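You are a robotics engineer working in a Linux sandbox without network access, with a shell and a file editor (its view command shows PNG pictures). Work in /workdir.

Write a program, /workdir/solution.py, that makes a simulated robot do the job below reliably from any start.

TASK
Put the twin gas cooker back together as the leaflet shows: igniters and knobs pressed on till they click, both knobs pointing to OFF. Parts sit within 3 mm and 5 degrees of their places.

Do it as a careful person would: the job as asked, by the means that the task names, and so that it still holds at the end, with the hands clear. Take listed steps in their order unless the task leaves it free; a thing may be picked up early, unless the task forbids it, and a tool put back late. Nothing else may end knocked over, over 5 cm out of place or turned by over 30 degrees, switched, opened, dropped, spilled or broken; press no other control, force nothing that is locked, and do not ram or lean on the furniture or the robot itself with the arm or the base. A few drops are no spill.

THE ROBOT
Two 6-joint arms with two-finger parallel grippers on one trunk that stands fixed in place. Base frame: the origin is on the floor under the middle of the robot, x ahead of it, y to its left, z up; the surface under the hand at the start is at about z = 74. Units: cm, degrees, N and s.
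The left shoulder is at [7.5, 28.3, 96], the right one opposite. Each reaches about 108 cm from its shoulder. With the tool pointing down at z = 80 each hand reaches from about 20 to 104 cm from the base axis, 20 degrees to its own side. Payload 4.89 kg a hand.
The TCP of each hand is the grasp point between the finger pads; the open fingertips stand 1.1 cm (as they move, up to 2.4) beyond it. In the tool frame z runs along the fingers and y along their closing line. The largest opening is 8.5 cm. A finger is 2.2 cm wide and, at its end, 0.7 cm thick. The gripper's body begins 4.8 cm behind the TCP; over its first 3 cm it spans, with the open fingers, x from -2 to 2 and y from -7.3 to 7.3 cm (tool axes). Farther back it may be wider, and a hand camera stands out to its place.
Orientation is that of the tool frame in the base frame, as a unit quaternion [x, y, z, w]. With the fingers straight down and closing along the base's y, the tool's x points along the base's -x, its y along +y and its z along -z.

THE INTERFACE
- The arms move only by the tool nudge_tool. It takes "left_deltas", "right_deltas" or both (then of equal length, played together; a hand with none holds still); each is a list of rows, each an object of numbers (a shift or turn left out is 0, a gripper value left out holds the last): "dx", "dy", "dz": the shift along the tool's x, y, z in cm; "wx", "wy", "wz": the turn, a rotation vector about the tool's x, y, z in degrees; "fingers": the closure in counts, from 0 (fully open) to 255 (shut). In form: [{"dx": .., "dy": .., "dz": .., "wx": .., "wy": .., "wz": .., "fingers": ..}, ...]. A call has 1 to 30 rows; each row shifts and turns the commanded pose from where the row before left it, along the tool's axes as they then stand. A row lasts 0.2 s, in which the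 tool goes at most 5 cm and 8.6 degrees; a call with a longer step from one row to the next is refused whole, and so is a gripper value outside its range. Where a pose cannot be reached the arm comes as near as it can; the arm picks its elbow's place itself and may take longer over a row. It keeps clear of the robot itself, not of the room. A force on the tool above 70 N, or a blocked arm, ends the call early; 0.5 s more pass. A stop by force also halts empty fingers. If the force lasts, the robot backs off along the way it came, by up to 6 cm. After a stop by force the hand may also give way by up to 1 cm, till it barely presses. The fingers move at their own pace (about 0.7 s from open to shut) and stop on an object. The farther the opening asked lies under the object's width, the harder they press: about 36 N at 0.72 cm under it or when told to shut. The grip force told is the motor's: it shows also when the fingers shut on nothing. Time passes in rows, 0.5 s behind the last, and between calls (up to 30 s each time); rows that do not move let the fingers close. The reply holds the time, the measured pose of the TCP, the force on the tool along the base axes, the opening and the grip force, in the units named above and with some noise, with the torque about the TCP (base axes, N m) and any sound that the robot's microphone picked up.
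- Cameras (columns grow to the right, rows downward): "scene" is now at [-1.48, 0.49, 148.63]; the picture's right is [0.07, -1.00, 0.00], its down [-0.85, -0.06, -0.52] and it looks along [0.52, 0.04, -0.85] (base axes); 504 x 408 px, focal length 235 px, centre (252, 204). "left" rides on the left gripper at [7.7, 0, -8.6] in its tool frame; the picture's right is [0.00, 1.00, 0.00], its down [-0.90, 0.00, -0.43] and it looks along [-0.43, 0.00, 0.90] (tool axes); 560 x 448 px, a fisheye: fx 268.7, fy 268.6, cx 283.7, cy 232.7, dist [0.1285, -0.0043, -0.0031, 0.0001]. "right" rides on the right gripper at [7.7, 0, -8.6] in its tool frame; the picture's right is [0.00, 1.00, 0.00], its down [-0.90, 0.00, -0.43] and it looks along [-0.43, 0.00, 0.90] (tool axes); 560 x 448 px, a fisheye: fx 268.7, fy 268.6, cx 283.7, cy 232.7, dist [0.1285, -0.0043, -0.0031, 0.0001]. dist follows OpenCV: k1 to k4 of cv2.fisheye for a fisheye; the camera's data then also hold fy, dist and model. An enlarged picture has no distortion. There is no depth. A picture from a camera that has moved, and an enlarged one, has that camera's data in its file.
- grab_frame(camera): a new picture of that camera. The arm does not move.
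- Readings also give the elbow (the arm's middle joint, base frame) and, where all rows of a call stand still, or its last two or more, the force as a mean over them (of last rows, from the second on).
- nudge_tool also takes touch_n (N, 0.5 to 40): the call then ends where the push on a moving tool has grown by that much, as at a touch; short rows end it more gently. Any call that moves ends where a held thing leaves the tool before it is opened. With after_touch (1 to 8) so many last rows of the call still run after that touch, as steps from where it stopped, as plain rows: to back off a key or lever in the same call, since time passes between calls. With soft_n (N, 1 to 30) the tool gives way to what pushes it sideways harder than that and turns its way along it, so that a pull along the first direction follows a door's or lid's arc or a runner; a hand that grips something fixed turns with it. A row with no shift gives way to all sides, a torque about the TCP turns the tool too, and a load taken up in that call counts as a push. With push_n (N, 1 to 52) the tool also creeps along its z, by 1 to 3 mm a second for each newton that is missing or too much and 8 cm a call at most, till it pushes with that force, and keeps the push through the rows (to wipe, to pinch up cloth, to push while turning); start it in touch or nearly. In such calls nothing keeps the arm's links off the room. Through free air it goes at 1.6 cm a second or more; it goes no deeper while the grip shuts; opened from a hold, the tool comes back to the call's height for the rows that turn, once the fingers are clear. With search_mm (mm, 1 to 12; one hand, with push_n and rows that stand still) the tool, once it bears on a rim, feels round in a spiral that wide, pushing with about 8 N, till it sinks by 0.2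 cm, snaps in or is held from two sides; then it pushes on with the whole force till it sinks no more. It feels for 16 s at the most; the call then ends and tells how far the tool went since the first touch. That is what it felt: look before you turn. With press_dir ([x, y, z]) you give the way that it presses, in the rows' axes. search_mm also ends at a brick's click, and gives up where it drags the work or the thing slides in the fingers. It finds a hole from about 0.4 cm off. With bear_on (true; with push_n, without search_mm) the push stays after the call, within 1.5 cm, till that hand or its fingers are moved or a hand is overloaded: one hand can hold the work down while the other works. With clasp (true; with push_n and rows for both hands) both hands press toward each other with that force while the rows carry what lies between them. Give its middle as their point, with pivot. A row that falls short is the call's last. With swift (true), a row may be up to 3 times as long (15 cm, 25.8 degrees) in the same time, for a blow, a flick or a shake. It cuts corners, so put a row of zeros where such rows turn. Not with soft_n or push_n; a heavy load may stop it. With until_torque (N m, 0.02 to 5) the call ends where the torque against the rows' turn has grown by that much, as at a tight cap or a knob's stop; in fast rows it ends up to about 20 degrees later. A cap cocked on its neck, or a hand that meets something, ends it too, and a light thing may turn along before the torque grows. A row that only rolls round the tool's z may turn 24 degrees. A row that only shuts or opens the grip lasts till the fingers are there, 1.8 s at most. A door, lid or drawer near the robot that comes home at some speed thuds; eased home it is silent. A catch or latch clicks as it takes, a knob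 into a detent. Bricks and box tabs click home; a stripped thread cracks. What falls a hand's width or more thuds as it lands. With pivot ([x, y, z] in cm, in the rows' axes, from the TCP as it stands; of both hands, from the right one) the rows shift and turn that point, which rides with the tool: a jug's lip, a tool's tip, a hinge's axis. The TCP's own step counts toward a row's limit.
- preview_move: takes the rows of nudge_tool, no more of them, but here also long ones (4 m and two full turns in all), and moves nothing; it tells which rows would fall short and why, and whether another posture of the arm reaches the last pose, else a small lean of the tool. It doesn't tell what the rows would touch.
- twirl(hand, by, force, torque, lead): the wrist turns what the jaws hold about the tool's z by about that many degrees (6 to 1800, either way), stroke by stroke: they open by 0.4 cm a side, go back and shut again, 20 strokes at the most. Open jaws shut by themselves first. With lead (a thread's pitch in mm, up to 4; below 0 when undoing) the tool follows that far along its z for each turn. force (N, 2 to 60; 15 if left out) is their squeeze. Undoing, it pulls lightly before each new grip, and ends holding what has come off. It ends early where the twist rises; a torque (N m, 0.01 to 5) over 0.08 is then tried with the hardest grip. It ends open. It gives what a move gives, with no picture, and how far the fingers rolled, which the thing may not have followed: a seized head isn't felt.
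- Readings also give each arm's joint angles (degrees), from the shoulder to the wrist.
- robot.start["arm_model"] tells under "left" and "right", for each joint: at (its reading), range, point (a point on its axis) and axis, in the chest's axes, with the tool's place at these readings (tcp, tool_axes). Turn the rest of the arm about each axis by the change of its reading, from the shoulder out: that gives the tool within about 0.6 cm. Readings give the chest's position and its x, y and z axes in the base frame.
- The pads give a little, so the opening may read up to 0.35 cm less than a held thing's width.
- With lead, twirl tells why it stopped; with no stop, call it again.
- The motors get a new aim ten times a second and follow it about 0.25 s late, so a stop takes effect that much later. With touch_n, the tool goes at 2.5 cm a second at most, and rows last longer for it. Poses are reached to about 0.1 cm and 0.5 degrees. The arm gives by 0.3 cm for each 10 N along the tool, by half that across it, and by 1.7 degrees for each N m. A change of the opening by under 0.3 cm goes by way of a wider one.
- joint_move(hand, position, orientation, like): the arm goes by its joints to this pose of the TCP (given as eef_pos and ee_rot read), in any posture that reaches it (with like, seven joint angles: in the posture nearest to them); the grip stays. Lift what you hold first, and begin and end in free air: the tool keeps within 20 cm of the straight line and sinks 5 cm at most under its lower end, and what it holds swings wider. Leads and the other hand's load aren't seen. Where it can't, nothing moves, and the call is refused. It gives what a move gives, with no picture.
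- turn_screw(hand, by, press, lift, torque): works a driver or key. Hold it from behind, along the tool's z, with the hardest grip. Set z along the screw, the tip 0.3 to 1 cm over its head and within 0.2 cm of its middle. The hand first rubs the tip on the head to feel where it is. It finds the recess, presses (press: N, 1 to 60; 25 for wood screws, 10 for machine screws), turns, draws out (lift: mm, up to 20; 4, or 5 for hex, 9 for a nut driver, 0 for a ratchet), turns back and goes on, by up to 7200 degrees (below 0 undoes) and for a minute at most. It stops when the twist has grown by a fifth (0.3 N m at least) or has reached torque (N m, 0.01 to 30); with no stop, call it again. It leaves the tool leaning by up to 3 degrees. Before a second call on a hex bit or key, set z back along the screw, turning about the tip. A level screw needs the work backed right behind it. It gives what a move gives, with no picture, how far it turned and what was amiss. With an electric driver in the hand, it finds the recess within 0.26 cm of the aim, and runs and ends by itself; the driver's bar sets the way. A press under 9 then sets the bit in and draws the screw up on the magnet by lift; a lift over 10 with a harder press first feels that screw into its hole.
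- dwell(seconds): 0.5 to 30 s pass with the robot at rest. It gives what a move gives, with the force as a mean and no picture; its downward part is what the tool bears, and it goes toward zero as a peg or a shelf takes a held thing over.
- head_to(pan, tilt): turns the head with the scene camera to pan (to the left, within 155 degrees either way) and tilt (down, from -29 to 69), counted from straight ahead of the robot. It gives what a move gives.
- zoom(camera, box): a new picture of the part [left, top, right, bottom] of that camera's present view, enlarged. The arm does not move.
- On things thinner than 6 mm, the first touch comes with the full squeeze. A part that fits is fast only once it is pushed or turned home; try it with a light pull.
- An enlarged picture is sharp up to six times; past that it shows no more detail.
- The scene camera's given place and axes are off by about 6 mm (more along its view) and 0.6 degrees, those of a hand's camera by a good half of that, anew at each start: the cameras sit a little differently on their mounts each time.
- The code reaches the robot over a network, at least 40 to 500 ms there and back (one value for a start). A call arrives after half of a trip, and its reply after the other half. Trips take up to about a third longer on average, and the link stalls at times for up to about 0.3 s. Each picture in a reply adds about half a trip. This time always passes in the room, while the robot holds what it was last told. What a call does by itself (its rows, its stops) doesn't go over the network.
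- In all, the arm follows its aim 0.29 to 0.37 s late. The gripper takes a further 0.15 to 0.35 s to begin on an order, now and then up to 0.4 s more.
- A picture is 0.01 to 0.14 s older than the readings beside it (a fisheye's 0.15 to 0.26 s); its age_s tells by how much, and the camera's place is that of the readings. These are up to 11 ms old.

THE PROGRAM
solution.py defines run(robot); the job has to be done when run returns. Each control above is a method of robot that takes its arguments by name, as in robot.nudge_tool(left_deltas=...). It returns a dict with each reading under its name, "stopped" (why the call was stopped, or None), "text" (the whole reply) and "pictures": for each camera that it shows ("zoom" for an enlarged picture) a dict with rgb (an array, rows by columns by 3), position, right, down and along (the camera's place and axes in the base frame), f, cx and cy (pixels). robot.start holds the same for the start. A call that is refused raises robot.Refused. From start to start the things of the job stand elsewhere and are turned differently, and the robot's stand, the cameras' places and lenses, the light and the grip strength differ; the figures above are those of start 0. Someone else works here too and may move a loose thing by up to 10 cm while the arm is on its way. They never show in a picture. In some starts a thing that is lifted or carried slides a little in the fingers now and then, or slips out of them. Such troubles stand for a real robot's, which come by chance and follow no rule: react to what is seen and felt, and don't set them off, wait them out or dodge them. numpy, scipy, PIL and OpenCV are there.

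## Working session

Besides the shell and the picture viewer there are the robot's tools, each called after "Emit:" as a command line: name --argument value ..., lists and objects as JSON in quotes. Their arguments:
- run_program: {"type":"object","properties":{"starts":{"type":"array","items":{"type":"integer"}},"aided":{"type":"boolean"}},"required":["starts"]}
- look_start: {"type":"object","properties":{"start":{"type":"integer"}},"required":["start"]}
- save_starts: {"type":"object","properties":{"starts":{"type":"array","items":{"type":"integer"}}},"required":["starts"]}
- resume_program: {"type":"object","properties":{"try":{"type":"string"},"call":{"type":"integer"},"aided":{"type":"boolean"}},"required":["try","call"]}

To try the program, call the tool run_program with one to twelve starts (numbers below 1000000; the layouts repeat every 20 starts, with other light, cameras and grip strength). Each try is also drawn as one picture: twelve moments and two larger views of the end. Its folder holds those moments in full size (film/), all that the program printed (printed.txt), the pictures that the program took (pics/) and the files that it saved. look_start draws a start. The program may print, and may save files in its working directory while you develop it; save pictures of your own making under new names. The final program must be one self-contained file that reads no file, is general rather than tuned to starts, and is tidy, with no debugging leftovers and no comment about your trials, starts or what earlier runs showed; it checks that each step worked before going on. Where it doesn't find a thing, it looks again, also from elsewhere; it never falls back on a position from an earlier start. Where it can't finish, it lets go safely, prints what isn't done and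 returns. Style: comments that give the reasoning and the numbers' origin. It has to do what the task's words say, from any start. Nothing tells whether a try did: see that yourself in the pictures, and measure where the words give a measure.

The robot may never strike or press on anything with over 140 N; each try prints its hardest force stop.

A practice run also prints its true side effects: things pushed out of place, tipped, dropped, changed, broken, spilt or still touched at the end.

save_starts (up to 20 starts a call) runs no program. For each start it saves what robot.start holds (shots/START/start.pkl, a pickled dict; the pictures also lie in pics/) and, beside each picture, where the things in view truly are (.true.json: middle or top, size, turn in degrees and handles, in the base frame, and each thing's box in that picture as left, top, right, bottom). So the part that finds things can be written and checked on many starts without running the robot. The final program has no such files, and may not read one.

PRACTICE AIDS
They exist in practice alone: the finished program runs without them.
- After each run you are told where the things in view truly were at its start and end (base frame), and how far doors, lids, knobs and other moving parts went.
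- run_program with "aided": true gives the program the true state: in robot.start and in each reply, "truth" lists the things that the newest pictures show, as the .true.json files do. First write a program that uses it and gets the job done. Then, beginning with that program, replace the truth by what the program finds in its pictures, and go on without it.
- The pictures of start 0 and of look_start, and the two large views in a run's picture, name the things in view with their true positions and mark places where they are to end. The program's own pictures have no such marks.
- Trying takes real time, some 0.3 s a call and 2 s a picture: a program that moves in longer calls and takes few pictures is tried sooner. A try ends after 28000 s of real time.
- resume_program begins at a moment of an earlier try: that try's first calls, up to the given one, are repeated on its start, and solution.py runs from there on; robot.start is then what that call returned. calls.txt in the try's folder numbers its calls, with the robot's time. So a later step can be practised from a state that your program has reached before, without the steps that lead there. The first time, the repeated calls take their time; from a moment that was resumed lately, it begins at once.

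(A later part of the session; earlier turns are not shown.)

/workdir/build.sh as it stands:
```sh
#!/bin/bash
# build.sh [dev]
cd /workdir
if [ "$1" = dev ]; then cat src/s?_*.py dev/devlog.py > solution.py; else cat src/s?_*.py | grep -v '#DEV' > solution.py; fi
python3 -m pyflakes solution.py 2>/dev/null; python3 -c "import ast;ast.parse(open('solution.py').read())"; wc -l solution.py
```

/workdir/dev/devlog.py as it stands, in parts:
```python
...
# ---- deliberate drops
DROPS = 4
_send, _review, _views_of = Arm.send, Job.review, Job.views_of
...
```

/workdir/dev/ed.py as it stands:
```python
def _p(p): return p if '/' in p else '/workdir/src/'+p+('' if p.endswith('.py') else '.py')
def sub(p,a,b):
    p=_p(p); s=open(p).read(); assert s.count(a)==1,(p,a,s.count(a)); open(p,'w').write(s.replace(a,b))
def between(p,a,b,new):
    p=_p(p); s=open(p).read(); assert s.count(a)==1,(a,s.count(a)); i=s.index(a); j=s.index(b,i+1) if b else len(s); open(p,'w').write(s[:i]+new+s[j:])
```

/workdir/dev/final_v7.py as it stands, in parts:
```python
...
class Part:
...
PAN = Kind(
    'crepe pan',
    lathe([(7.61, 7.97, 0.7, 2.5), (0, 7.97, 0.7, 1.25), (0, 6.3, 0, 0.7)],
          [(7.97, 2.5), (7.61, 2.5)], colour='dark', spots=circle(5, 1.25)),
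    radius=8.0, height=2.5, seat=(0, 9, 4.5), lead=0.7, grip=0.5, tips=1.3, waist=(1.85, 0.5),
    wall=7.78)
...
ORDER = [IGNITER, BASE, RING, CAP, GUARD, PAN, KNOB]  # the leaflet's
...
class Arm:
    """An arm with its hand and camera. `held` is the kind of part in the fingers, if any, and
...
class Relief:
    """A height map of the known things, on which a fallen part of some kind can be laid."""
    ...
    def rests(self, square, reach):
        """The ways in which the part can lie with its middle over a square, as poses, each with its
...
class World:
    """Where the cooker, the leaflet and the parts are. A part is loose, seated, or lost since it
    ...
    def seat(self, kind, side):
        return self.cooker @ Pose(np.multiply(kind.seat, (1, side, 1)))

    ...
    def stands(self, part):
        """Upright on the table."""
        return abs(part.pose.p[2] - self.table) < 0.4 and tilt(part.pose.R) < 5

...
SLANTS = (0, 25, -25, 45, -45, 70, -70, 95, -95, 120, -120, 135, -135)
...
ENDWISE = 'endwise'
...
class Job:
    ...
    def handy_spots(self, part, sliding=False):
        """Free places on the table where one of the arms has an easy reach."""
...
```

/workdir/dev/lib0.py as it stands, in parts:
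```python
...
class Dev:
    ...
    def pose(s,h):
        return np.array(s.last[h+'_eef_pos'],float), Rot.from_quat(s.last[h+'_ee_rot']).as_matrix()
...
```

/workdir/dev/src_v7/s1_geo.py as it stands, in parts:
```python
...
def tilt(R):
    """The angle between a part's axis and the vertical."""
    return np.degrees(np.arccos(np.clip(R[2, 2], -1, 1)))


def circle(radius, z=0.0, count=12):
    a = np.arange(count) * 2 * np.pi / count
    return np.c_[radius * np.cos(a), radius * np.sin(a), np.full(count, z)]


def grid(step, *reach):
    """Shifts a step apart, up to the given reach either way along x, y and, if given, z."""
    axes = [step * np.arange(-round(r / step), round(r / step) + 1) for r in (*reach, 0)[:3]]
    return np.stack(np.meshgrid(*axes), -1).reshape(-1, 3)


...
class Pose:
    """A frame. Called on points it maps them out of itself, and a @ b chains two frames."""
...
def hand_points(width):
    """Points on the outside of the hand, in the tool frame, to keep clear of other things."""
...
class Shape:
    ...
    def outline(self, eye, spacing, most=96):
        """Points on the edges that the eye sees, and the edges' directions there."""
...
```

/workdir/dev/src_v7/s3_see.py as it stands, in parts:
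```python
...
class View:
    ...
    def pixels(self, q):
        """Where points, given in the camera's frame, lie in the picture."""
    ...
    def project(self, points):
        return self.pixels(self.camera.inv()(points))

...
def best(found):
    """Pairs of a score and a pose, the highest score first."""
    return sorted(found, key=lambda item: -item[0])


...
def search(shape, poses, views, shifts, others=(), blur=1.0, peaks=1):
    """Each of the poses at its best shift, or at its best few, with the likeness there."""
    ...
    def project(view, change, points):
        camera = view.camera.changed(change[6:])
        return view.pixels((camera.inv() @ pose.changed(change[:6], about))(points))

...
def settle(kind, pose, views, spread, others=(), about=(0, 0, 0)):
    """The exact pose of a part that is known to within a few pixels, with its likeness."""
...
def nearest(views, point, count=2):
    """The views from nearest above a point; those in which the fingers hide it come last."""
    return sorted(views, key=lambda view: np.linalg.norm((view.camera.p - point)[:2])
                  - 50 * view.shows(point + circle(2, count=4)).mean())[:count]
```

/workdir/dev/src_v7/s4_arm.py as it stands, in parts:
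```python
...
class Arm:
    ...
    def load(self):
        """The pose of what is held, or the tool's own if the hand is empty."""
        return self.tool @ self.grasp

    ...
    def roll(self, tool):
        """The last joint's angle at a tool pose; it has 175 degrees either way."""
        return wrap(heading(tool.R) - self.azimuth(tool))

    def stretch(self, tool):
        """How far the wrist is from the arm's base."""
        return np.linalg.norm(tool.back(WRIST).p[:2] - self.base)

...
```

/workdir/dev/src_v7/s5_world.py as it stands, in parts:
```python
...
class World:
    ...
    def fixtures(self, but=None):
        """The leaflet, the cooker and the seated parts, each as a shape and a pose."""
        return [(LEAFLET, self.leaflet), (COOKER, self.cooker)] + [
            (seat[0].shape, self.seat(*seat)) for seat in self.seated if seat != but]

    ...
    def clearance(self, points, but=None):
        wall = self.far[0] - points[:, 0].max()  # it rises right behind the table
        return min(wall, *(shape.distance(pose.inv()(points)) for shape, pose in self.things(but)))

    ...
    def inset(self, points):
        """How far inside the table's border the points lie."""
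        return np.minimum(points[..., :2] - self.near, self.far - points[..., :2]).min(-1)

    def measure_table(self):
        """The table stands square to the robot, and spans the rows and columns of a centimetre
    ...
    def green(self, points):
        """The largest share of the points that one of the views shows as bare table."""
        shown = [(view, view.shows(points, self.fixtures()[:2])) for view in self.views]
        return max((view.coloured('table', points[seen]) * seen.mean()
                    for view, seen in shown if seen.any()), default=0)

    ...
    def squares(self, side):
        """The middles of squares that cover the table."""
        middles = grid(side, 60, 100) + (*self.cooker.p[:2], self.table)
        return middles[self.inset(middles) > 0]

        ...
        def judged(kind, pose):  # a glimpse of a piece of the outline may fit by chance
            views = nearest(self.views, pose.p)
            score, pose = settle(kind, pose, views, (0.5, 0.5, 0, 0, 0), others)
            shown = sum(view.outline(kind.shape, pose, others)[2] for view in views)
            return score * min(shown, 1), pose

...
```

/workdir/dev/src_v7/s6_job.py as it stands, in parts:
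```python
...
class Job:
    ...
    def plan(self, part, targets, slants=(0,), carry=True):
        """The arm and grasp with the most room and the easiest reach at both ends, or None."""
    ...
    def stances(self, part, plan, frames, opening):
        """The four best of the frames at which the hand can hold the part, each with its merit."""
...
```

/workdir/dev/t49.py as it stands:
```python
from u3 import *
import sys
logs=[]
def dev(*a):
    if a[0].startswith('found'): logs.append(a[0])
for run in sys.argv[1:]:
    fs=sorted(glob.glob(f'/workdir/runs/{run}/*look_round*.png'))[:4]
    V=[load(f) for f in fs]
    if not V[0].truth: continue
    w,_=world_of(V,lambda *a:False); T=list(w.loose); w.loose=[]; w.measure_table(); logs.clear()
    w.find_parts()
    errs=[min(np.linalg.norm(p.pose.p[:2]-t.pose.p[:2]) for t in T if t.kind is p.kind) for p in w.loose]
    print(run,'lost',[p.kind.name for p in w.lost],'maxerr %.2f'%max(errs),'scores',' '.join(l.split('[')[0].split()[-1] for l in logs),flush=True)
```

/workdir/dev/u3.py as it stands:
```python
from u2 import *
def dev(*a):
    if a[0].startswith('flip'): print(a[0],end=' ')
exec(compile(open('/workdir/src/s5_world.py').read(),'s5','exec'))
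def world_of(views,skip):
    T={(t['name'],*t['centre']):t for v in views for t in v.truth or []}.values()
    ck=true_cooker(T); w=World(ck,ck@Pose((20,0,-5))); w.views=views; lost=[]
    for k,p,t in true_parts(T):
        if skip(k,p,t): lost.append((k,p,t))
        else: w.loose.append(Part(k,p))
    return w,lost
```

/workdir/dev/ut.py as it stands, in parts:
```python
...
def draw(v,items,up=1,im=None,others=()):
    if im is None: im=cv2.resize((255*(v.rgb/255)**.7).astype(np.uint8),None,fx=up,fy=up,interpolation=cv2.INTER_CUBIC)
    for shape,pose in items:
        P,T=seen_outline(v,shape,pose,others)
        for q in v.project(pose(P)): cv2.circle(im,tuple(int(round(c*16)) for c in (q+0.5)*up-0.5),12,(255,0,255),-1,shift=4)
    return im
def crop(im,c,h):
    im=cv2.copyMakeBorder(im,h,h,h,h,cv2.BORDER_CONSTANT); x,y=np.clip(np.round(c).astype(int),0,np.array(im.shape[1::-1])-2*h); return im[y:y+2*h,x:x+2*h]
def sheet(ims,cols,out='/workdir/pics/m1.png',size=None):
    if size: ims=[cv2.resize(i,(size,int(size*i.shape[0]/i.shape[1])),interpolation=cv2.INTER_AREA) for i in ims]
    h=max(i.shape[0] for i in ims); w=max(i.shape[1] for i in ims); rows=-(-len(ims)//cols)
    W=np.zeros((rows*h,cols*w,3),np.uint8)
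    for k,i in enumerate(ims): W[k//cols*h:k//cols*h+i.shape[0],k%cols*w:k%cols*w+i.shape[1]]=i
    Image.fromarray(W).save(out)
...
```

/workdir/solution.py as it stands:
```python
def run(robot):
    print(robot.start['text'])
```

Emit:
resume_program --try "035_start6021" --call 151

```text
start 6021: the program ran to its end; ended at 377 s after 0 calls; force stops 1, the hardest at 70 N; side effects: gg cup0 is still touched; picture: runs/038_start6021/film.png
truly, at the start (base frame, cm): cooker body middle [50.7, 11.4, 77.2], turned -93.0 degrees; burner base middle [36.2, 37.2, 75.2], turned 73.0 degrees; flame ring middle [48.6, 38.3, 74.8], turned -153.0 degrees; burner cap middle [63.2, 38.8, 74.6], turned 123.0 degrees; wind guard middle [38.4, 56.4, 76.6], turned -47.0 degrees; crepe pan middle [58.4, 52.9, 75.2], turned -84.0 degrees; burner base middle [63.9, -17.7, 75.2], turned -116.0 degrees; flame ring middle [54.6, -18.3, 74.8], turned 100.0 degrees; burner cap middle [45.4, -12.8, 74.6], turned 43.0 degrees; wind guard middle [66.0, -31.4, 76.6], turned -8.0 degrees; crepe pan middle [38.7, -36.8, 75.2], turned 5.0 degrees; spark igniter middle [38.3, -19.2, 75.5], turned 58.0 degrees; gas knob middle [31.8, -6.0, 75.3], turned -1.0 degrees; spark igniter middle [30.9, 23.4, 75.5], turned 27.0 degrees; gas knob middle [32.6, 3.8, 75.3], turned 10.0 degrees; leaflet middle [77.9, 10.0, 87.3], turned -90.0 degrees
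truly, at the end (base frame, cm): cooker body middle [50.7, 11.4, 77.2], turned -93.0 degrees; burner base middle [33.9, 45.9, 75.2], turned 55.0 degrees; flame ring middle [48.6, 38.3, 74.8], turned -153.0 degrees; burner cap middle [63.2, 38.8, 74.6], turned 123.0 degrees; wind guard middle [38.4, 56.4, 76.6], turned -47.0 degrees; crepe pan middle [58.4, 52.9, 75.2], turned -84.0 degrees; burner base middle [52.2, 2.3, 80.2], turned -135.0 degrees; flame ring middle [54.6, -18.3, 74.8], turned 100.0 degrees; burner cap middle [45.4, -12.8, 74.6], turned 43.0 degrees; wind guard middle [66.0, -31.4, 76.6], turned -8.0 degrees; crepe pan middle [38.7, -36.8, 75.2], turned 5.0 degrees; spark igniter middle [52.5, 6.6, 80.6], turned 86.0 degrees; gas knob middle [31.8, -6.0, 75.3], turned -1.0 degrees; spark igniter middle [53.0, 16.0, 80.6], turned 24.0 degrees; gas knob middle [32.6, 3.8, 75.3], turned 10.0 degrees; bottle plate middle [42.5, -84.0, 75.7], turned -94.0 degrees
time_s: 376.5
left_eef_pos: [33.91, 44.38, 76.4]
left_ee_rot: [0.693, -0.687, -0.154, -0.152]
left_contact_force: [0.3, 0.3, 0.4]
left_mean force: [-0.01, -1.1, 3.09]
left_torque: [-0.06, 0.02, 0.0]
left_width: 4.93
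left_gripper_force: 31.5
left_joint angles: [-11.9, 17.6, 0.0, 158.0, 180.9, 114.4, 77.5]
left_elbow: [18.68, 44.02, 136.32]
right_eef_pos: [45.1, -52.09, 105.9]
right_ee_rot: [-0.002, 1.0, 0.001, 0.001]
right_contact_force: [0.1, 1.1, -0.2]
right_mean force: [-0.32, -0.12, 0.02]
right_torque: [-0.02, 0.01, -0.02]
right_width: 8.52
right_gripper_force: 0.0
right_joint angles: [-33.9, -14.3, 0.0, 114.7, 100.4, 89.9, -34.1]
right_elbow: [-2.14, -35.51, 137.28]
left joints allow a turn about the tool's z of: [250.0, -90.0]
chest position: [0.01, -0.01, 96.0]
chest axes: [[1.0, 0.0, 0.0001], [0.0, 1.0, 0.0001], [-0.0001, -0.0001, 1.0]]
head pan, tilt: [10.4, 57.1]
stops so far: 1, the hardest at 70 N
stopped in row 1 (left hand): the force on the tool passed its limit at 70 N (the readings are from after the stop); the commanded pose is now the measured one
```

View /workdir/runs/035_start6021/pics/182_zoom.png

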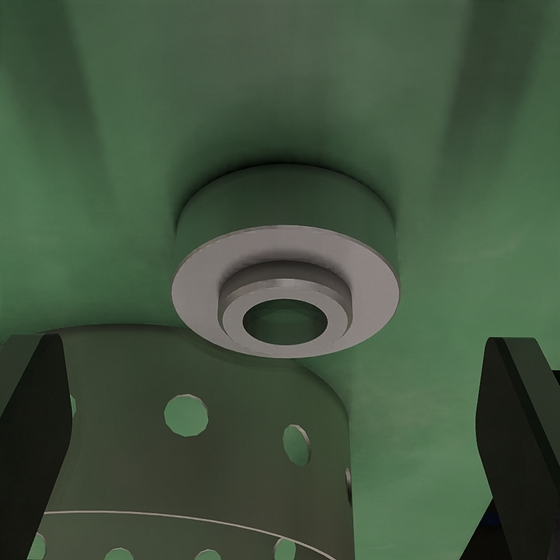

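```bash
cd /workdir/dev && python3 - <<'EOF'
from ed import *
between('s6_job', '    def stances(self, part, plan, frames, opening):', '    def handy_spots', '''    def stances(self, part, plan, frames, opening):
        """The four best of the frames at which the hand can hold the part, each with its merit."""
        arm, body, found = plan.arm, part.kind.shape.points(3), []
        hand, shut = hand_points(plan.width + opening), hand_points(plan.width)
        for frame in frames:
            tools = [plan.tool(frame, lean) for lean in sorted({0, plan.lean})]
            slope = 180 - tilt(tools[0].R)
            points = np.vstack([tool(hand) for tool in tools])
            # The fingertips swing down as they shut, and would press on what the part rests on.
            gap = tools[0](shut)[:, 2].min() - frame(body)[:, 2].min()
            if (slope < 62 and min(gap, points[:, 2].min() - self.world.table) > -0.1
                    and all(map(arm.reaches, tools))):
                room = self.world.clearance(points, part)
                strain = max(abs(arm.roll(tool)) / 300 + abs(arm.stretch(tool) - 55) / 100
                             for tool in tools)
                if room > 0.02:
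                    found.append((min(room, 1.5) - strain - slope / 60, frame))
        return best(found)[:4]

''')
EOF
cd /workdir; ./build.sh dev; sed -i 's/^DROPS = 4/DROPS = 0/' solution.py; cat >> solution.py <<'EOF'
Job.assemble = lambda job: None
EOF
cat dev/t47.py; cat dev/mock.py | head -60
```

```text
1846 solution.py
"""planning only, on mixed layouts"""
import sys,os,pickle,json,glob,time
os.makedirs('/tmp/pl',exist_ok=True); os.chdir('/tmp/pl')
exec(compile(open('/workdir/solution.py').read(),'solution.py','exec'))
def dev(*a): pass
L=[]
for n in range(20):
    T={(t['name'],*t['centre']):t for f in glob.glob(f'/workdir/shots/{n}/pics/*.true.json') for t in json.load(open(f))['things']}.values()
    b=[t for t in T if t['name']=='cooker body'][0]; R=turn(z=b['yaw']+90); ck=Pose(np.array([*b['centre'][:2],79])+R@(2,0,0),R)
    L.append((ck,[(k,np.array(t['centre'][:2])) for t in T for k in ORDER if k.name==t['name']]))
st=pickle.load(open('/workdir/shots/0/start.pkl','rb'))
class Rb:
    start=st
    class Refused(Exception): pass
Arm.can_follow=lambda s,t:True
Job.park=lambda s,a:None
World.green=lambda s,p:1.0
seed0,count=int(sys.argv[1]),int(sys.argv[2])
for seed in range(seed0,seed0+count):
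    rng=np.random.default_rng(seed); a,b=rng.integers(20,size=2); ck=L[a][0]; ck=Pose(ck.p+(0,rng.uniform(-3,3),0),turn(z=rng.uniform(-4,4)))
    flip=rng.choice([1,-1]); job=Job(Rb); w=job.world=World(ck,ck@Pose((14,0,-5)))
    w.near=np.array([ck.p[0]-31,-75+ck.p[1]]); w.far=np.array([ck.p[0]+35,ck.p[1]+70])
    for arm in job.arms: arm.strength=rng.uniform(15,33)
    for k,p in L[b][1]:
        q=L[b][0].inv()([*p,74])*(1,flip,1)
        for _ in range(50):
            pose=Pose(ck(q)+(*rng.normal(0,1.5,2),0),turn(z=rng.uniform(0,360)))
            if w.clearance(pose(k.shape.points(1)))>1.8 and pose.p[0]>21: break
        else: pose=Pose(ck(q))
        w.loose.append(Part(k,pose))
    notes=[]; n=0
    while w.empty_seats() and n<30:
        n+=1; kind,side=w.empty_seats()[0]
        part=max([p for p in w.loose if p.kind is kind],key=lambda p:side*p.pose.p[1])
        if job.plan(part,[w.seat(kind,side)]): w.loose.remove(part); w.seated.append((kind,side)); continue
        stuck=part; gap=lambda o:apart(Pose(o.middle),Pose(stuck.middle))-o.kind.radius
        for part in [stuck]+sorted([p for p in w.loose if p is not stuck and gap(p)<stuck.kind.radius+6],key=gap):
            sliding=part.kind is PAN; plan=job.plan(part,job.handy_spots(part,sliding),(*SLANTS,ENDWISE),carry=not sliding)
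            if plan: break
        if not plan: notes.append(f'STUCK {kind.name} {stuck.pose.p[:2].round()}'); break
        notes.append(f'{part.kind.name.split()[1]}{part.pose.p[:2].round()}->{plan.target.p[:2].round()}'+(f' tilt{tilt(plan.target.R):.0f}' if tilt(plan.target.R)>1 else '')); part.pose=Pose([*plan.target.p[:2],74],turn(z=heading(plan.target.R)))
    if notes: print(seed,'ck',ck.p[:2].round(),'FAIL' if w.empty_seats() else 'ok',notes[:6],flush=True)
print('done')
"""Kinematic mock for flow tests: python3 mock.py layout [event ...]"""
import sys,os,pickle,json,glob,time
os.makedirs('/tmp/mock',exist_ok=True); os.chdir('/tmp/mock')
exec(compile(open('/workdir/solution.py').read(),'solution.py','exec'))
layout=int(sys.argv[1]); events=sys.argv[2:]
st=pickle.load(open(f'/workdir/shots/{layout}/start.pkl','rb'))
T={(t['name'],*t['centre']):t for f in glob.glob(f'/workdir/shots/{layout}/pics/*.true.json') for t in json.load(open(f))['things']}.values()
b=[t for t in T if t['name']=='cooker body'][0]; R=turn(z=b['yaw']+90); CK=[Pose(np.array([*b['centre'][:2],79])+R@(2,0,0),R)]
PARTS=[Part(k,Pose([*t['centre'][:2],74],turn(z=t['yaw']+90))) for t in T for k in ORDER if k.name==t['name']]
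COL={IGNITER:(200,195,190),BASE:(170,165,160),RING:(150,115,40),CAP:(32,30,29),GUARD:(110,125,105),PAN:(36,34,33),KNOB:(150,25,25)}
rng=np.random.default_rng(1)
def render(cam,f,c,size,dist=None):
    u,v=np.meshgrid(np.arange(size[0])+.5-c[0],np.arange(size[1])+.5-c[1]); u=u/f[0]; v=v/f[1]
    if dist is None: d=np.dstack([u,v,np.ones_like(u)])
    else:
        r=np.hypot(u,v)+1e-9; A=np.linspace(0,1.5,300); a=np.interp(r,A*np.polyval([*dist[::-1],1],A*A),A); d=np.dstack([np.sin(a)*u/r,np.sin(a)*v/r,np.cos(a)])
    D=unit(d.reshape(-1,3))@cam.R.T; depth=np.full(len(D),1e3); rgb=np.full((len(D),3),90.)
    t=(74-cam.p[2])/D[:,2]; P=cam.p+t[:,None]*D; m=(t>0)&(P[:,0]>15)&(P[:,0]<105)&(abs(P[:,1])<80); depth[m]=t[m]; rgb[m]=(60,110,70)
    def thing(shape,pose,col,rad,extra=()):
        to=pose.p-cam.p; idx=np.flatnonzero(D@unit(to)>np.cos(np.arcsin(min(rad/np.linalg.norm(to),1)))) if rad<np.linalg.norm(to) else np.arange(len(D))
        e=pose.inv()(cam.p); d=D[idx]@pose.R+1e-12
        def put(t,m,shade,col=col):
            m=m&(t>0)&(t<depth[idx]); depth[idx[m]]=t[m]; rgb[idx[m]]=np.multiply(col,shade)
        for k,(box,cl) in enumerate([(b,col) for b in shape.boxes]+list(extra)):
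            ends=(np.array(box)[:,None]-e)/d; en=ends.min(0); t=en.max(1); ok=t<ends.max(0).min(1)
            for ax in range(3): put(t,ok&(en.argmax(1)==ax),(.5,.65,1.0 if shape is COOKER else 1.3)[ax],cl)
        for k,(x,y,ri,ro,lo,hi) in enumerate(shape.tubes):
            ex=e[:2]-(x,y); a=(d[:,:2]**2).sum(1); bb=d[:,:2]@ex
            for z,sh in ((hi,1.25 if shape is COOKER else 1-.2*k),(lo,.8)):
                t=(z-e[2])/d[:,2]; r=np.linalg.norm(ex+t[:,None]*d[:,:2],axis=1); put(t,(r>=ri)&(r<=ro),sh)
            for r,s in ((ro,-1),(ri,1)):
                q=bb*bb-a*(ex@ex-r*r); t=(-bb+s*np.sqrt(np.maximum(q,0)))/a; z=e[2]+t*d[:,2]; put(t,(q>0)&(z>lo)&(z<hi)&(r>0),.55)
    thing(COOKER,CK[0],(150,145,140),30,[(((-14.85,-17.85,-1),(8.85,17.85,0)),(120,116,112))]+[])
    thing(Shape([(-11.3,y,0,.7,0,.1) for y in (9,-9)]),CK[0],(30,30,30),30)
    for p in PARTS: thing(p.kind.shape,p.pose,COL[p.kind],p.kind.radius+p.kind.height,[(((.3,-.14,2.4),(1.4,.14,2.6)),(190,190,190))] if p.kind is KNOB else [])
    im=cv2.GaussianBlur(rgb.reshape(size[1],size[0],3),(0,0),.7)
    return np.clip(im+rng.normal(0,1.2,im.shape),0,255).astype(np.uint8)
def fire(name):
    if name in events: events.remove(name); print('   [event]',name); return True
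class Robot:
    class Refused(Exception): pass
    def __init__(s):
        s.t=0; s.calls=0; s.tool={h:Pose(st[h+'_eef_pos'],DOWN) for h in ('left','right')}; s.w={h:8.5 for h in s.tool}; s.held={h:None for h in s.tool}; s.g={h:0 for h in s.tool}; s.snapped=set()
        s.start=dict(st); p=dict(st['pictures']['scene']); p['rgb']=cv2.resize(render(Pose(p['position']+(.5,.5,0),np.array([p['right'],p['down'],p['along']]).T),(3*p['f'],)*2,(3*p['cx'],3*p['cy']),(1512,1224)),(504,408),interpolation=cv2.INTER_AREA); s.start['pictures']={**st['pictures'],'scene':p}
    def truth(s):
        return [dict(name='cooker body',centre=CK[0]([-2,0,-1.8]).tolist(),yaw=heading(CK[0].R)-90)]+[dict(name=p.kind.name,centre=p.pose([0,0,p.kind.height/2]).tolist(),yaw=heading(p.pose.R)-90,tilt=tilt(p.pose.R),foot_top_z=[round(float(p.pose.p[2]),1)]) for p in PARTS]
    def head_to(s,**k): pass
    def preview_move(s,**k):
        return {'text':'ok'}
    def floor(s,p):
        q=CK[0].inv()(p.pose.p)
        if -15<q[0]<9 and abs(q[1])<18:
            off=min(np.hypot(*(q-np.multiply(p.kind.seat,(1,a,1)))[:2]) for a in (1,-1))
            if off>2: return 79
            return 79+p.kind.seat[2]+(0 if off<.3 and 'jam'+p.kind.name.split()[1] not in events else .8)
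        return 74
    def nudge_tool(s,**k):
        h='left' if 'left_deltas' in k else 'right'; rows=k[h+'_deltas']; assert 0<len(rows)<=30; stopped=None; text=''; s.calls+=1
        for r in rows:
            d=np.array([r.get(a,0) for a in ('dx','dy','dz','wx','wy','wz')]); assert np.linalg.norm(d[:3])<=5 and np.linalg.norm(d[3:])<=8.6,d
```

Emit:
run_program --starts '[5014]' --aided true

```text
start 5014: the program ran to its end; ended at 144 s after 61 calls; force stops 0; side effects: none; picture: runs/039_start5014/film.png
truly, at the start (base frame, cm): cooker body middle [47.7, 4.7, 77.2], turned -90.0 degrees; burner base middle [22.4, 9.4, 75.2], turned 9.0 degrees; flame ring middle [27.5, 27.7, 74.8], turned 68.0 degrees; burner cap middle [42.5, 31.0, 74.6], turned 41.0 degrees; wind guard middle [29.1, 47.9, 76.6], turned 155.0 degrees; crepe pan middle [53.0, 46.7, 75.2], turned -4.0 degrees; burner base middle [55.2, -25.8, 75.2], turned 143.0 degrees; flame ring middle [34.9, -23.4, 74.8], turned 145.0 degrees; burner cap middle [45.7, -26.6, 74.6], turned -158.0 degrees; wind guard middle [54.8, -43.6, 76.6], turned -49.0 degrees; crepe pan middle [28.8, -40.2, 75.2], turned -108.0 degrees; spark igniter middle [25.6, -0.3, 75.5], turned 161.0 degrees; gas knob middle [25.6, 19.5, 75.3], turned -94.0 degrees; spark igniter middle [33.8, -16.6, 75.5], turned -18.0 degrees; gas knob middle [30.3, 7.9, 75.3], turned -78.0 degrees; leaflet middle [72.8, 6.2, 87.3], turned -89.0 degrees
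truly, at the end (base frame, cm): cooker body middle [47.7, 4.7, 77.2], turned -90.0 degrees; burner base middle [22.4, 9.4, 75.2], turned 9.0 degrees; flame ring middle [27.5, 27.7, 74.8], turned 68.0 degrees; burner cap middle [42.5, 31.0, 74.6], turned 41.0 degrees; wind guard middle [29.1, 47.9, 76.6], turned 155.0 degrees; crepe pan middle [53.0, 46.7, 75.2], turned -4.0 degrees; burner base middle [55.2, -25.8, 75.2], turned 143.0 degrees; flame ring middle [34.9, -23.4, 74.8], turned 145.0 degrees; burner cap middle [45.7, -26.6, 74.6], turned -158.0 degrees; wind guard middle [54.8, -43.6, 76.6], turned -49.0 degrees; crepe pan middle [28.8, -40.2, 75.2], turned -108.0 degrees; spark igniter middle [25.6, -0.3, 75.5], turned 161.0 degrees; gas knob middle [25.6, 19.5, 75.3], turned -94.0 degrees; spark igniter middle [33.8, -16.6, 75.5], turned -18.0 degrees; gas knob middle [30.3, 7.9, 75.3], turned -78.0 degrees
grip [25.5, 25.3]
Not done: the right spark igniter, the left spark igniter, the right burner base, the left burner base, the right flame ring, the left flame ring, the right burner cap, the left burner cap, the right wind guard, the left wind guard, the right crepe pan, the left crepe pan, the right gas knob, the left gas knob.
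```

```bash
cd /workdir && ./build.sh; grep "^table\|^found\|FALSE\|MISSING\|^cal" runs/039_start5014/log.txt; grep -h "^table" runs/02[7-9]*/log.txt runs/03*/log.txt | awk '{print}' | sort | uniq | head -40; cd dev; cat > t51.py <<'EOF'
from u3 import *
def dev(*a):
    if 'igniter' in a[0]: print(a[0])
V=[load(f) for f in sorted(glob.glob('/workdir/runs/039_start5014/*look_round*.png'))[:4]]
w,_=world_of(V,lambda *a:False); w.loose=[]; w.measure_table(); print(w.near,w.far)
others=w.fixtures()
rough=best(search(IGNITER.shape,[Pose(p)],nearest(V,p),grid(.35,2.5,2.5),others,1.2)[0] for p in w.squares(5))
ims=[]
for s0,p in rough[:12]:
    vs=nearest(V,p.p); s,pose=settle(IGNITER,p,vs,(.5,.5,0,0,0),others)
    print(pose.p.round(1),round(s0,2),round(s,2),[(len(v.outline(IGNITER.shape,pose,others)[0]),round(v.outline(IGNITER.shape,pose,others)[2],2),round(np.linalg.norm(v.camera.p-pose.p))) for v in vs],'green %.2f'%w.green(pose(circle(1.95))), 'inset %.1f'%w.inset(pose.p))
    ims.append(crop(draw(vs[0],[(IGNITER.shape,pose)],4),4*vs[0].project(pose(IGNITER.middle)),100))
sheet(ims,6)
EOF
python3 t51.py
```

```text
1742 solution.py
cal left n=7 0.91 mount [ 0.05 -0.11 -0.86  0.16  0.1  -0.  ] err [ 0.01 -0.03 -0.03] -0.2
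cal right n=7 0.91 mount [-0.17 -0.14 -0.68  0.15 -0.04 -0.09] err [ 0.01 -0.04 -0.  ] -0.1
table [ 13. -57.] [85. 67.] leaflet [63.3  5.4 74. ]
found gas knob 0.87 [25.6 19.5 74. ]
found gas knob 0.85 [30.2  7.9 74. ]
found flame ring 0.90 [27.5 27.7 74. ]
found flame ring 0.74 [ 34.9 -23.4  74. ]
found crepe pan 0.97 [53.  46.6 74. ]
found crepe pan 0.94 [ 28.9 -40.2  74. ]
found burner cap 0.97 [42.5 31.  74. ]
found burner cap 0.97 [ 45.7 -26.7  74. ]
found burner base 0.92 [22.4  9.4 74. ]
found burner base 0.85 [ 55.1 -25.9  74. ]
found wind guard 0.87 [29.1 47.9 74. ]
found wind guard 0.81 [ 54.7 -43.5  74. ]
found spark igniter 0.81 [25.6 -0.3 74. ]
found spark igniter 0.57 [ 33.8 -16.7  74. ]
table [ 12. -57.] [85. 66.] leaflet [64.1  6.2 74. ]
table [ 13. -52.] [85. 72.] leaflet [62.8 12.4 74. ]
table [ 13. -57.] [85. 67.] leaflet [63.3  5.4 74. ]
table [ 20. -52.] [85. 72.] leaflet [62.8 13.2 74. ]
table [ 25. -52.] [90. 71.] leaflet [68.2  9.7 74. ]
table [ 25. -52.] [90. 71.] leaflet [68.7  9.4 74. ]
table [ 25. -52.] [90. 71.] leaflet [69.6  9.9 74. ]
table [ 25. -52.] [90. 71.] leaflet [70.3 11.3 74. ]
table [ 25. -52.] [90. 72.] leaflet [68.7 10.3 74. ]
table [ 25. -52.] [90. 72.] leaflet [68.9  9.5 74. ]
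table [ 25. -52.] [90. 72.] leaflet [69.   9.5 74. ]
table [ 25. -52.] [90. 72.] leaflet [69.6  9.9 74. ]
table [ 25. -57.] [90. 66.] leaflet [68.   5.1 74. ]
table [ 25. -57.] [90. 66.] leaflet [68.   5.9 74. ]
table [ 25. -57.] [90. 66.] leaflet [68.3  4.6 74. ]
table [ 25. -57.] [90. 66.] leaflet [68.9  4.3 74. ]
table [ 25. -57.] [90. 66.] leaflet [69.9  5.4 74. ]
table [ 25. -62.] [90. 61.] leaflet [68.1 -0.8 74. ]
table [ 25. -62.] [90. 61.] leaflet [68.9  0.4 74. ]
table [ 25. -62.] [90. 62.] leaflet [68.9 -0.4 74. ]
table [ 25. -62.] [90. 62.] leaflet [68.9 -0.8 74. ]
table [ 30. -57.] [95. 66.] leaflet [73.9  5.8 74. ]
table [ 30. -62.] [95. 61.] leaflet [73.9 -0.4 74. ]
table [ 30. -62.] [95. 61.] leaflet [75.5 -4.  74. ]
table [ 30. -62.] [95. 62.] leaflet [73.9  0.9 74. ]
table [ 35. -47.] [100.  76.] leaflet [79.7 15.  74. ]
table [ 35. -47.] [100.  77.] leaflet [78.9 15.  74. ]
table [ 35. -57.] [100.  66.] leaflet [77.8  3.4 74. ]
table [ 35. -57.] [100.  66.] leaflet [78.6  2.6 74. ]
table [ 35. -57.] [100.  66.] leaflet [79.2  5.6 74. ]
table [ 35. -57.] [100.  67.] leaflet [78.4  4.9 74. ]
table [ 35. -62.] [100.  61.] leaflet [79.8 -0.2 74. ]
table [ 35. -62.] [100.  61.] leaflet [79.8 -0.3 74. ]
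table [ 35. -62.] [100.  62.] leaflet [78.2  0.5 74. ]
table [ 35. -67.] [100.  56.] leaflet [78.9 -5.  74. ]
table [ 35. -67.] [100.  57.] leaflet [78.9 -5.  74. ]
table [ 40. -62.] [105.  61.] leaflet [83.1 -1.5 74. ]
table [ 40. -62.] [105.  62.] leaflet [83.8 -2.  74. ]
[ 13. -57.] [85. 67.]
[25.6 -0.3 74. ] 0.69 0.81 [(56, np.float64(1.0), 31), (56, np.float64(1.0), 34)] green 1.00 inset 12.6
[ 80.  -54.6  74. ] 0.58 0.28 [(22, np.float64(0.55), 89), (0, np.float64(0.0), 64)] green 0.70 inset 2.4
[ 77.2 -52.8  74. ] 0.58 0.51 [(0, np.float64(0.0), 62), (15, np.float64(0.38), 86)] green 0.75 inset 4.2
[ 85.4 -54.6  74. ] 0.58 0.58 [(0, np.float64(0.0), 67), (40, np.float64(1.0), 92)] green 0.24 inset -0.4
[ 33.8 -16.7  74. ] 0.55 0.57 [(58, np.float64(1.0), 32), (54, np.float64(1.0), 49)] green 1.00 inset 20.8
[86.1 65.1 74. ] 0.5 0.5 [(0, np.float64(0.0), 68), (20, np.float64(0.5), 93)] green 0.17 inset -1.1
[ 67.3 -54.4  74. ] 0.48 0.48 [(44, np.float64(1.0), 68), (0, np.float64(0.0), 57)] green 0.82 inset 2.6
[ 75.4 -53.9  74. ] 0.44 0.0 [(0, np.float64(0.0), 61), (0, np.float64(0.0), 73)] green 0.42 inset 3.1
[ 54.9 -26.1  74. ] 0.41 0.33 [(52, np.float64(1.0), 48), (56, np.float64(1.0), 44)] green 0.58 inset 30.1
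[76.1 62.2 74. ] 0.41 0.0 [(0, np.float64(0.0), 61), (0, np.float64(0.0), 72)] green 0.00 inset 4.8
[22.1  9.7 74. ] 0.4 0.44 [(58, np.float64(1.0), 34), (54, np.float64(1.0), 32)] green 0.42 inset 9.1
[28.8 54.5 74. ] 0.39 0.33 [(54, np.float64(1.0), 50), (0, np.float64(0.0), 51)] green 0.77 inset 12.5
```

View /workdir/pics/m1.png

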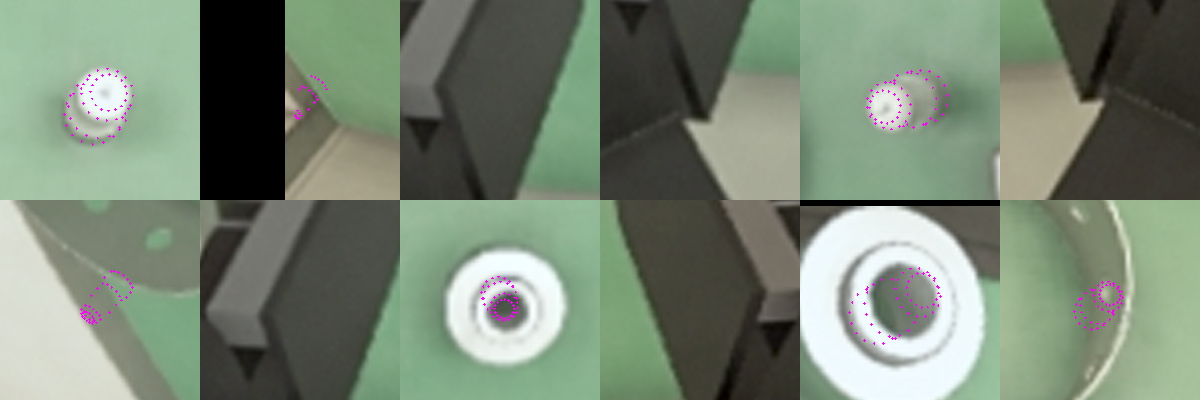

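```bash
cd /workdir/dev && python3 - <<'EOF'
from ed import *
between('s5_world', '        def judged(kind, pose):', '        self.loose, self.lost = [], []\n        squares', '''        def judged(kind, pose):
            """An outline may fit by chance if only a piece of it shows, or if it is tiny: from
            beyond 70 radii a part's radius spans under 4 pixels."""
            views = nearest(self.views, pose.p)
            score, pose = settle(kind, pose, views, (0.5, 0.5, 0, 0, 0), others)
            shown = sum(view.outline(kind.shape, pose, others)[2]
                        * min(70 * kind.radius / np.linalg.norm(view.camera.p - pose.p), 1)
                        for view in views)
            return score * min(shown, 1), pose

''')
EOF
cd /workdir && ./build.sh && awk 'length>100' solution.py; cd dev; python3 - <<'EOF'
import re
s=open('t49.py').read()
s=s.replace("logs=[]\ndef dev(*a):\n    if a[0].startswith('found'): logs.append(a[0])","LOG=[]\ndef dev(*a):\n    if a[0].startswith('found spark'): LOG.append(a[0])").replace('logs','LOG').replace("    if not V[0].truth: continue","    if len(V)<4 or not V[0].truth: continue")
open('t49.py','w').write(s)
EOF
R=$(for d in $(ls ../runs | grep -E "^0(2[0-9]|3[0-29])_"); do f=$(ls ../runs/$d/*look_round*.json 2>/dev/null | head -1); [ -n "$f" ] && ! grep -q '"truth": null' $f && echo $d; done | tail -36); echo $R | wc -w
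(timeout 570 python3 t47.py 0 70 > /tmp/t47.txt 2>&1 &); OMP_NUM_THREADS=1 timeout 570 python3 t49.py $R; cat /tmp/t47.txt
```

```text
1746 solution.py
36
022_start606 lost [] maxerr 0.27 scores 
022_start607 lost [] maxerr 0.29 scores 
022_start608 lost [] maxerr 0.36 scores 
022_start609 lost [] maxerr 0.26 scores 
022_start610 lost [] maxerr 0.37 scores 
022_start611 lost [] maxerr 0.38 scores 
026_start607 lost [] maxerr 0.24 scores 
026_start612 lost [] maxerr 0.22 scores 
026_start613 lost [] maxerr 0.16 scores 
026_start614 lost [] maxerr 0.31 scores 
026_start615 lost [] maxerr 0.43 scores 
026_start616 lost [] maxerr 0.20 scores 
026_start617 lost [] maxerr 0.26 scores 
026_start618 lost [] maxerr 0.23 scores 
026_start619 lost [] maxerr 0.27 scores 
026_start627 lost [] maxerr 0.24 scores 
026_start629 lost [] maxerr 0.29 scores 
026_start631 lost [] maxerr 0.32 scores 
028_start612 lost [] maxerr 0.26 scores 
028_start613 lost [] maxerr 0.23 scores 
028_start616 lost [] maxerr 0.25 scores 
029_start613 lost [] maxerr 0.34 scores 
029_start616 lost [] maxerr 0.31 scores 
031_start804 lost [] maxerr 0.25 scores 
031_start805 lost [] maxerr 0.28 scores 
031_start806 lost [] maxerr 0.20 scores 
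031_start809 lost [] maxerr 0.41 scores 
031_start810 lost [] maxerr 0.23 scores 
031_start811 lost [] maxerr 0.37 scores 
031_start815 lost [] maxerr 0.41 scores 
031_start818 lost [] maxerr 0.36 scores 
10 ck [53.  3.] ok ['pan[30. 44.]->[46. 48.]']
17 ck [50.  3.] ok ['pan[29. 48.]->[49. 48.]']
34 ck [53. 14.] ok ['base[33. 43.]->[45. 67.]']
56 ck [49.  7.] ok ['pan[27. 52.]->[47. 52.]']
done
```

```bash
cd /workdir/dev && cat > t52.py <<'EOF'
"""fallen parts: is there a plan, and how low do the shut fingertips go"""
import sys,os,pickle,json,glob,time
exec(compile(open(sys.argv[1]).read(),'solution.py','exec'))
st=pickle.load(open('/workdir/shots/0/start.pkl','rb'))
class Rb:
    start=st
    class Refused(Exception): pass
Arm.can_follow=lambda s,t:True
Job.park=lambda s,a:None
World.green=lambda s,p:1.0
ck=Pose((56,4,79)); job=Job(Rb); w=job.world=World(ck,ck@Pose((14,0,-5))); w.near=np.array([25,-57]); w.far=np.array([90,66])
for arm in job.arms: arm.strength=25
rng=np.random.default_rng(0); t0=time.time()
for kind in ORDER:
    w.loose=[]; w.seated=[(k,s) for k in ORDER[:ORDER.index(kind)] for s in (1,-1)]
    rel=Relief(w,kind); n=0
    while n<(20 if not kind.wall else 6):
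        sq=np.array([rng.uniform(32,66),rng.uniform(-26,34),74]); ways=list(rel.rests(sq,0.5))
        if not ways: continue
        pose,sh=ways[rng.integers(len(ways))]; pose=Pose(pose.p+sh[0],pose.R); n+=1
        part=Part(kind,pose); w.loose=[part]; sliding=kind is PAN and w.stands(part)
        plan=job.plan(part,[w.seat(kind,1)]) or job.plan(part,job.handy_spots(part,sliding),(*SLANTS,ENDWISE),carry=not sliding)
        gap=plan and min(plan.tool(f)(hand_points(plan.width))[:,2].min()-f(kind.shape.points(3))[:,2].min() for f in (plan.source,plan.target))
        print(kind.name.split()[1],n,pose(kind.middle).round(),round(tilt(pose.R)),'|',f'tilt->{tilt(plan.target.R):.0f}' if plan else 'NONE','|',f'{gap:.2f}' if plan else 0,flush=True)
        w.loose=[]
EOF
(OMP_NUM_THREADS=1 timeout 560 python3 t52.py final_v7.py > /tmp/old.txt 2>&1 &); OMP_NUM_THREADS=1 timeout 560 python3 t52.py ../solution.py > /tmp/new.txt 2>&1; sleep 10; wc -l /tmp/old.txt /tmp/new.txt; for f in old new; do echo $f none $(grep -c NONE /tmp/$f.txt) dips $(awk -F'|' '$3+0<-0.1' /tmp/$f.txt | wc -l); done; paste -d'|' /tmp/old.txt /tmp/new.txt | awk -F'|' '$2!=$5 || $3+0<-0.1 || $2~/NONE/{print $1,"old",$2,$3,"new",$5,$6}'
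```

```text
  84 /tmp/old.txt
  82 /tmp/new.txt
 166 total
old none 0 dips 12
new none 0 dips 0
base 7 [ 54. -15.  81.] 100  old  tilt->0   -0.67 new  tilt->22   0.23
base 20 [62. 24. 80.] 170  old  tilt->72   -0.32 new  tilt->72   0.87
ring 1 [ 48. -13.  81.] 90  old  tilt->22   -0.17 new  tilt->22   0.94
ring 2 [ 63. -11.  81.] 90  old  tilt->22   -0.17 new  tilt->22   0.94
ring 6 [32. 19. 76.] 90  old  tilt->22   -0.17 new  tilt->22   0.94
ring 9 [43. -1. 81.] 90  old  tilt->22   -0.17 new  tilt->22   0.89
ring 11 [40. 27. 76.] 90  old  tilt->22   -0.17 new  tilt->47   0.54
ring 12 [36. -9. 76.] 90  old  tilt->22   -0.17 new  tilt->22   0.41
ring 13 [52.  7. 82.] 100  old  tilt->22   -0.17 new  tilt->22   0.54
ring 14 [51. -9. 82.] 100  old  tilt->0   -0.71 new  tilt->22   0.94
ring 15 [46. 23. 81.] 110  old  tilt->22   -0.17 new  tilt->22   0.28
cap 12 [63. 19. 80.] 170  old  tilt->87   -0.18 new  tilt->72   -0.02
guard 3 [52. 31. 81.] 90  old  tilt->0   3.14 new  
guard 4 [48. 18. 86.] 35  old  tilt->0   3.00 new  
```

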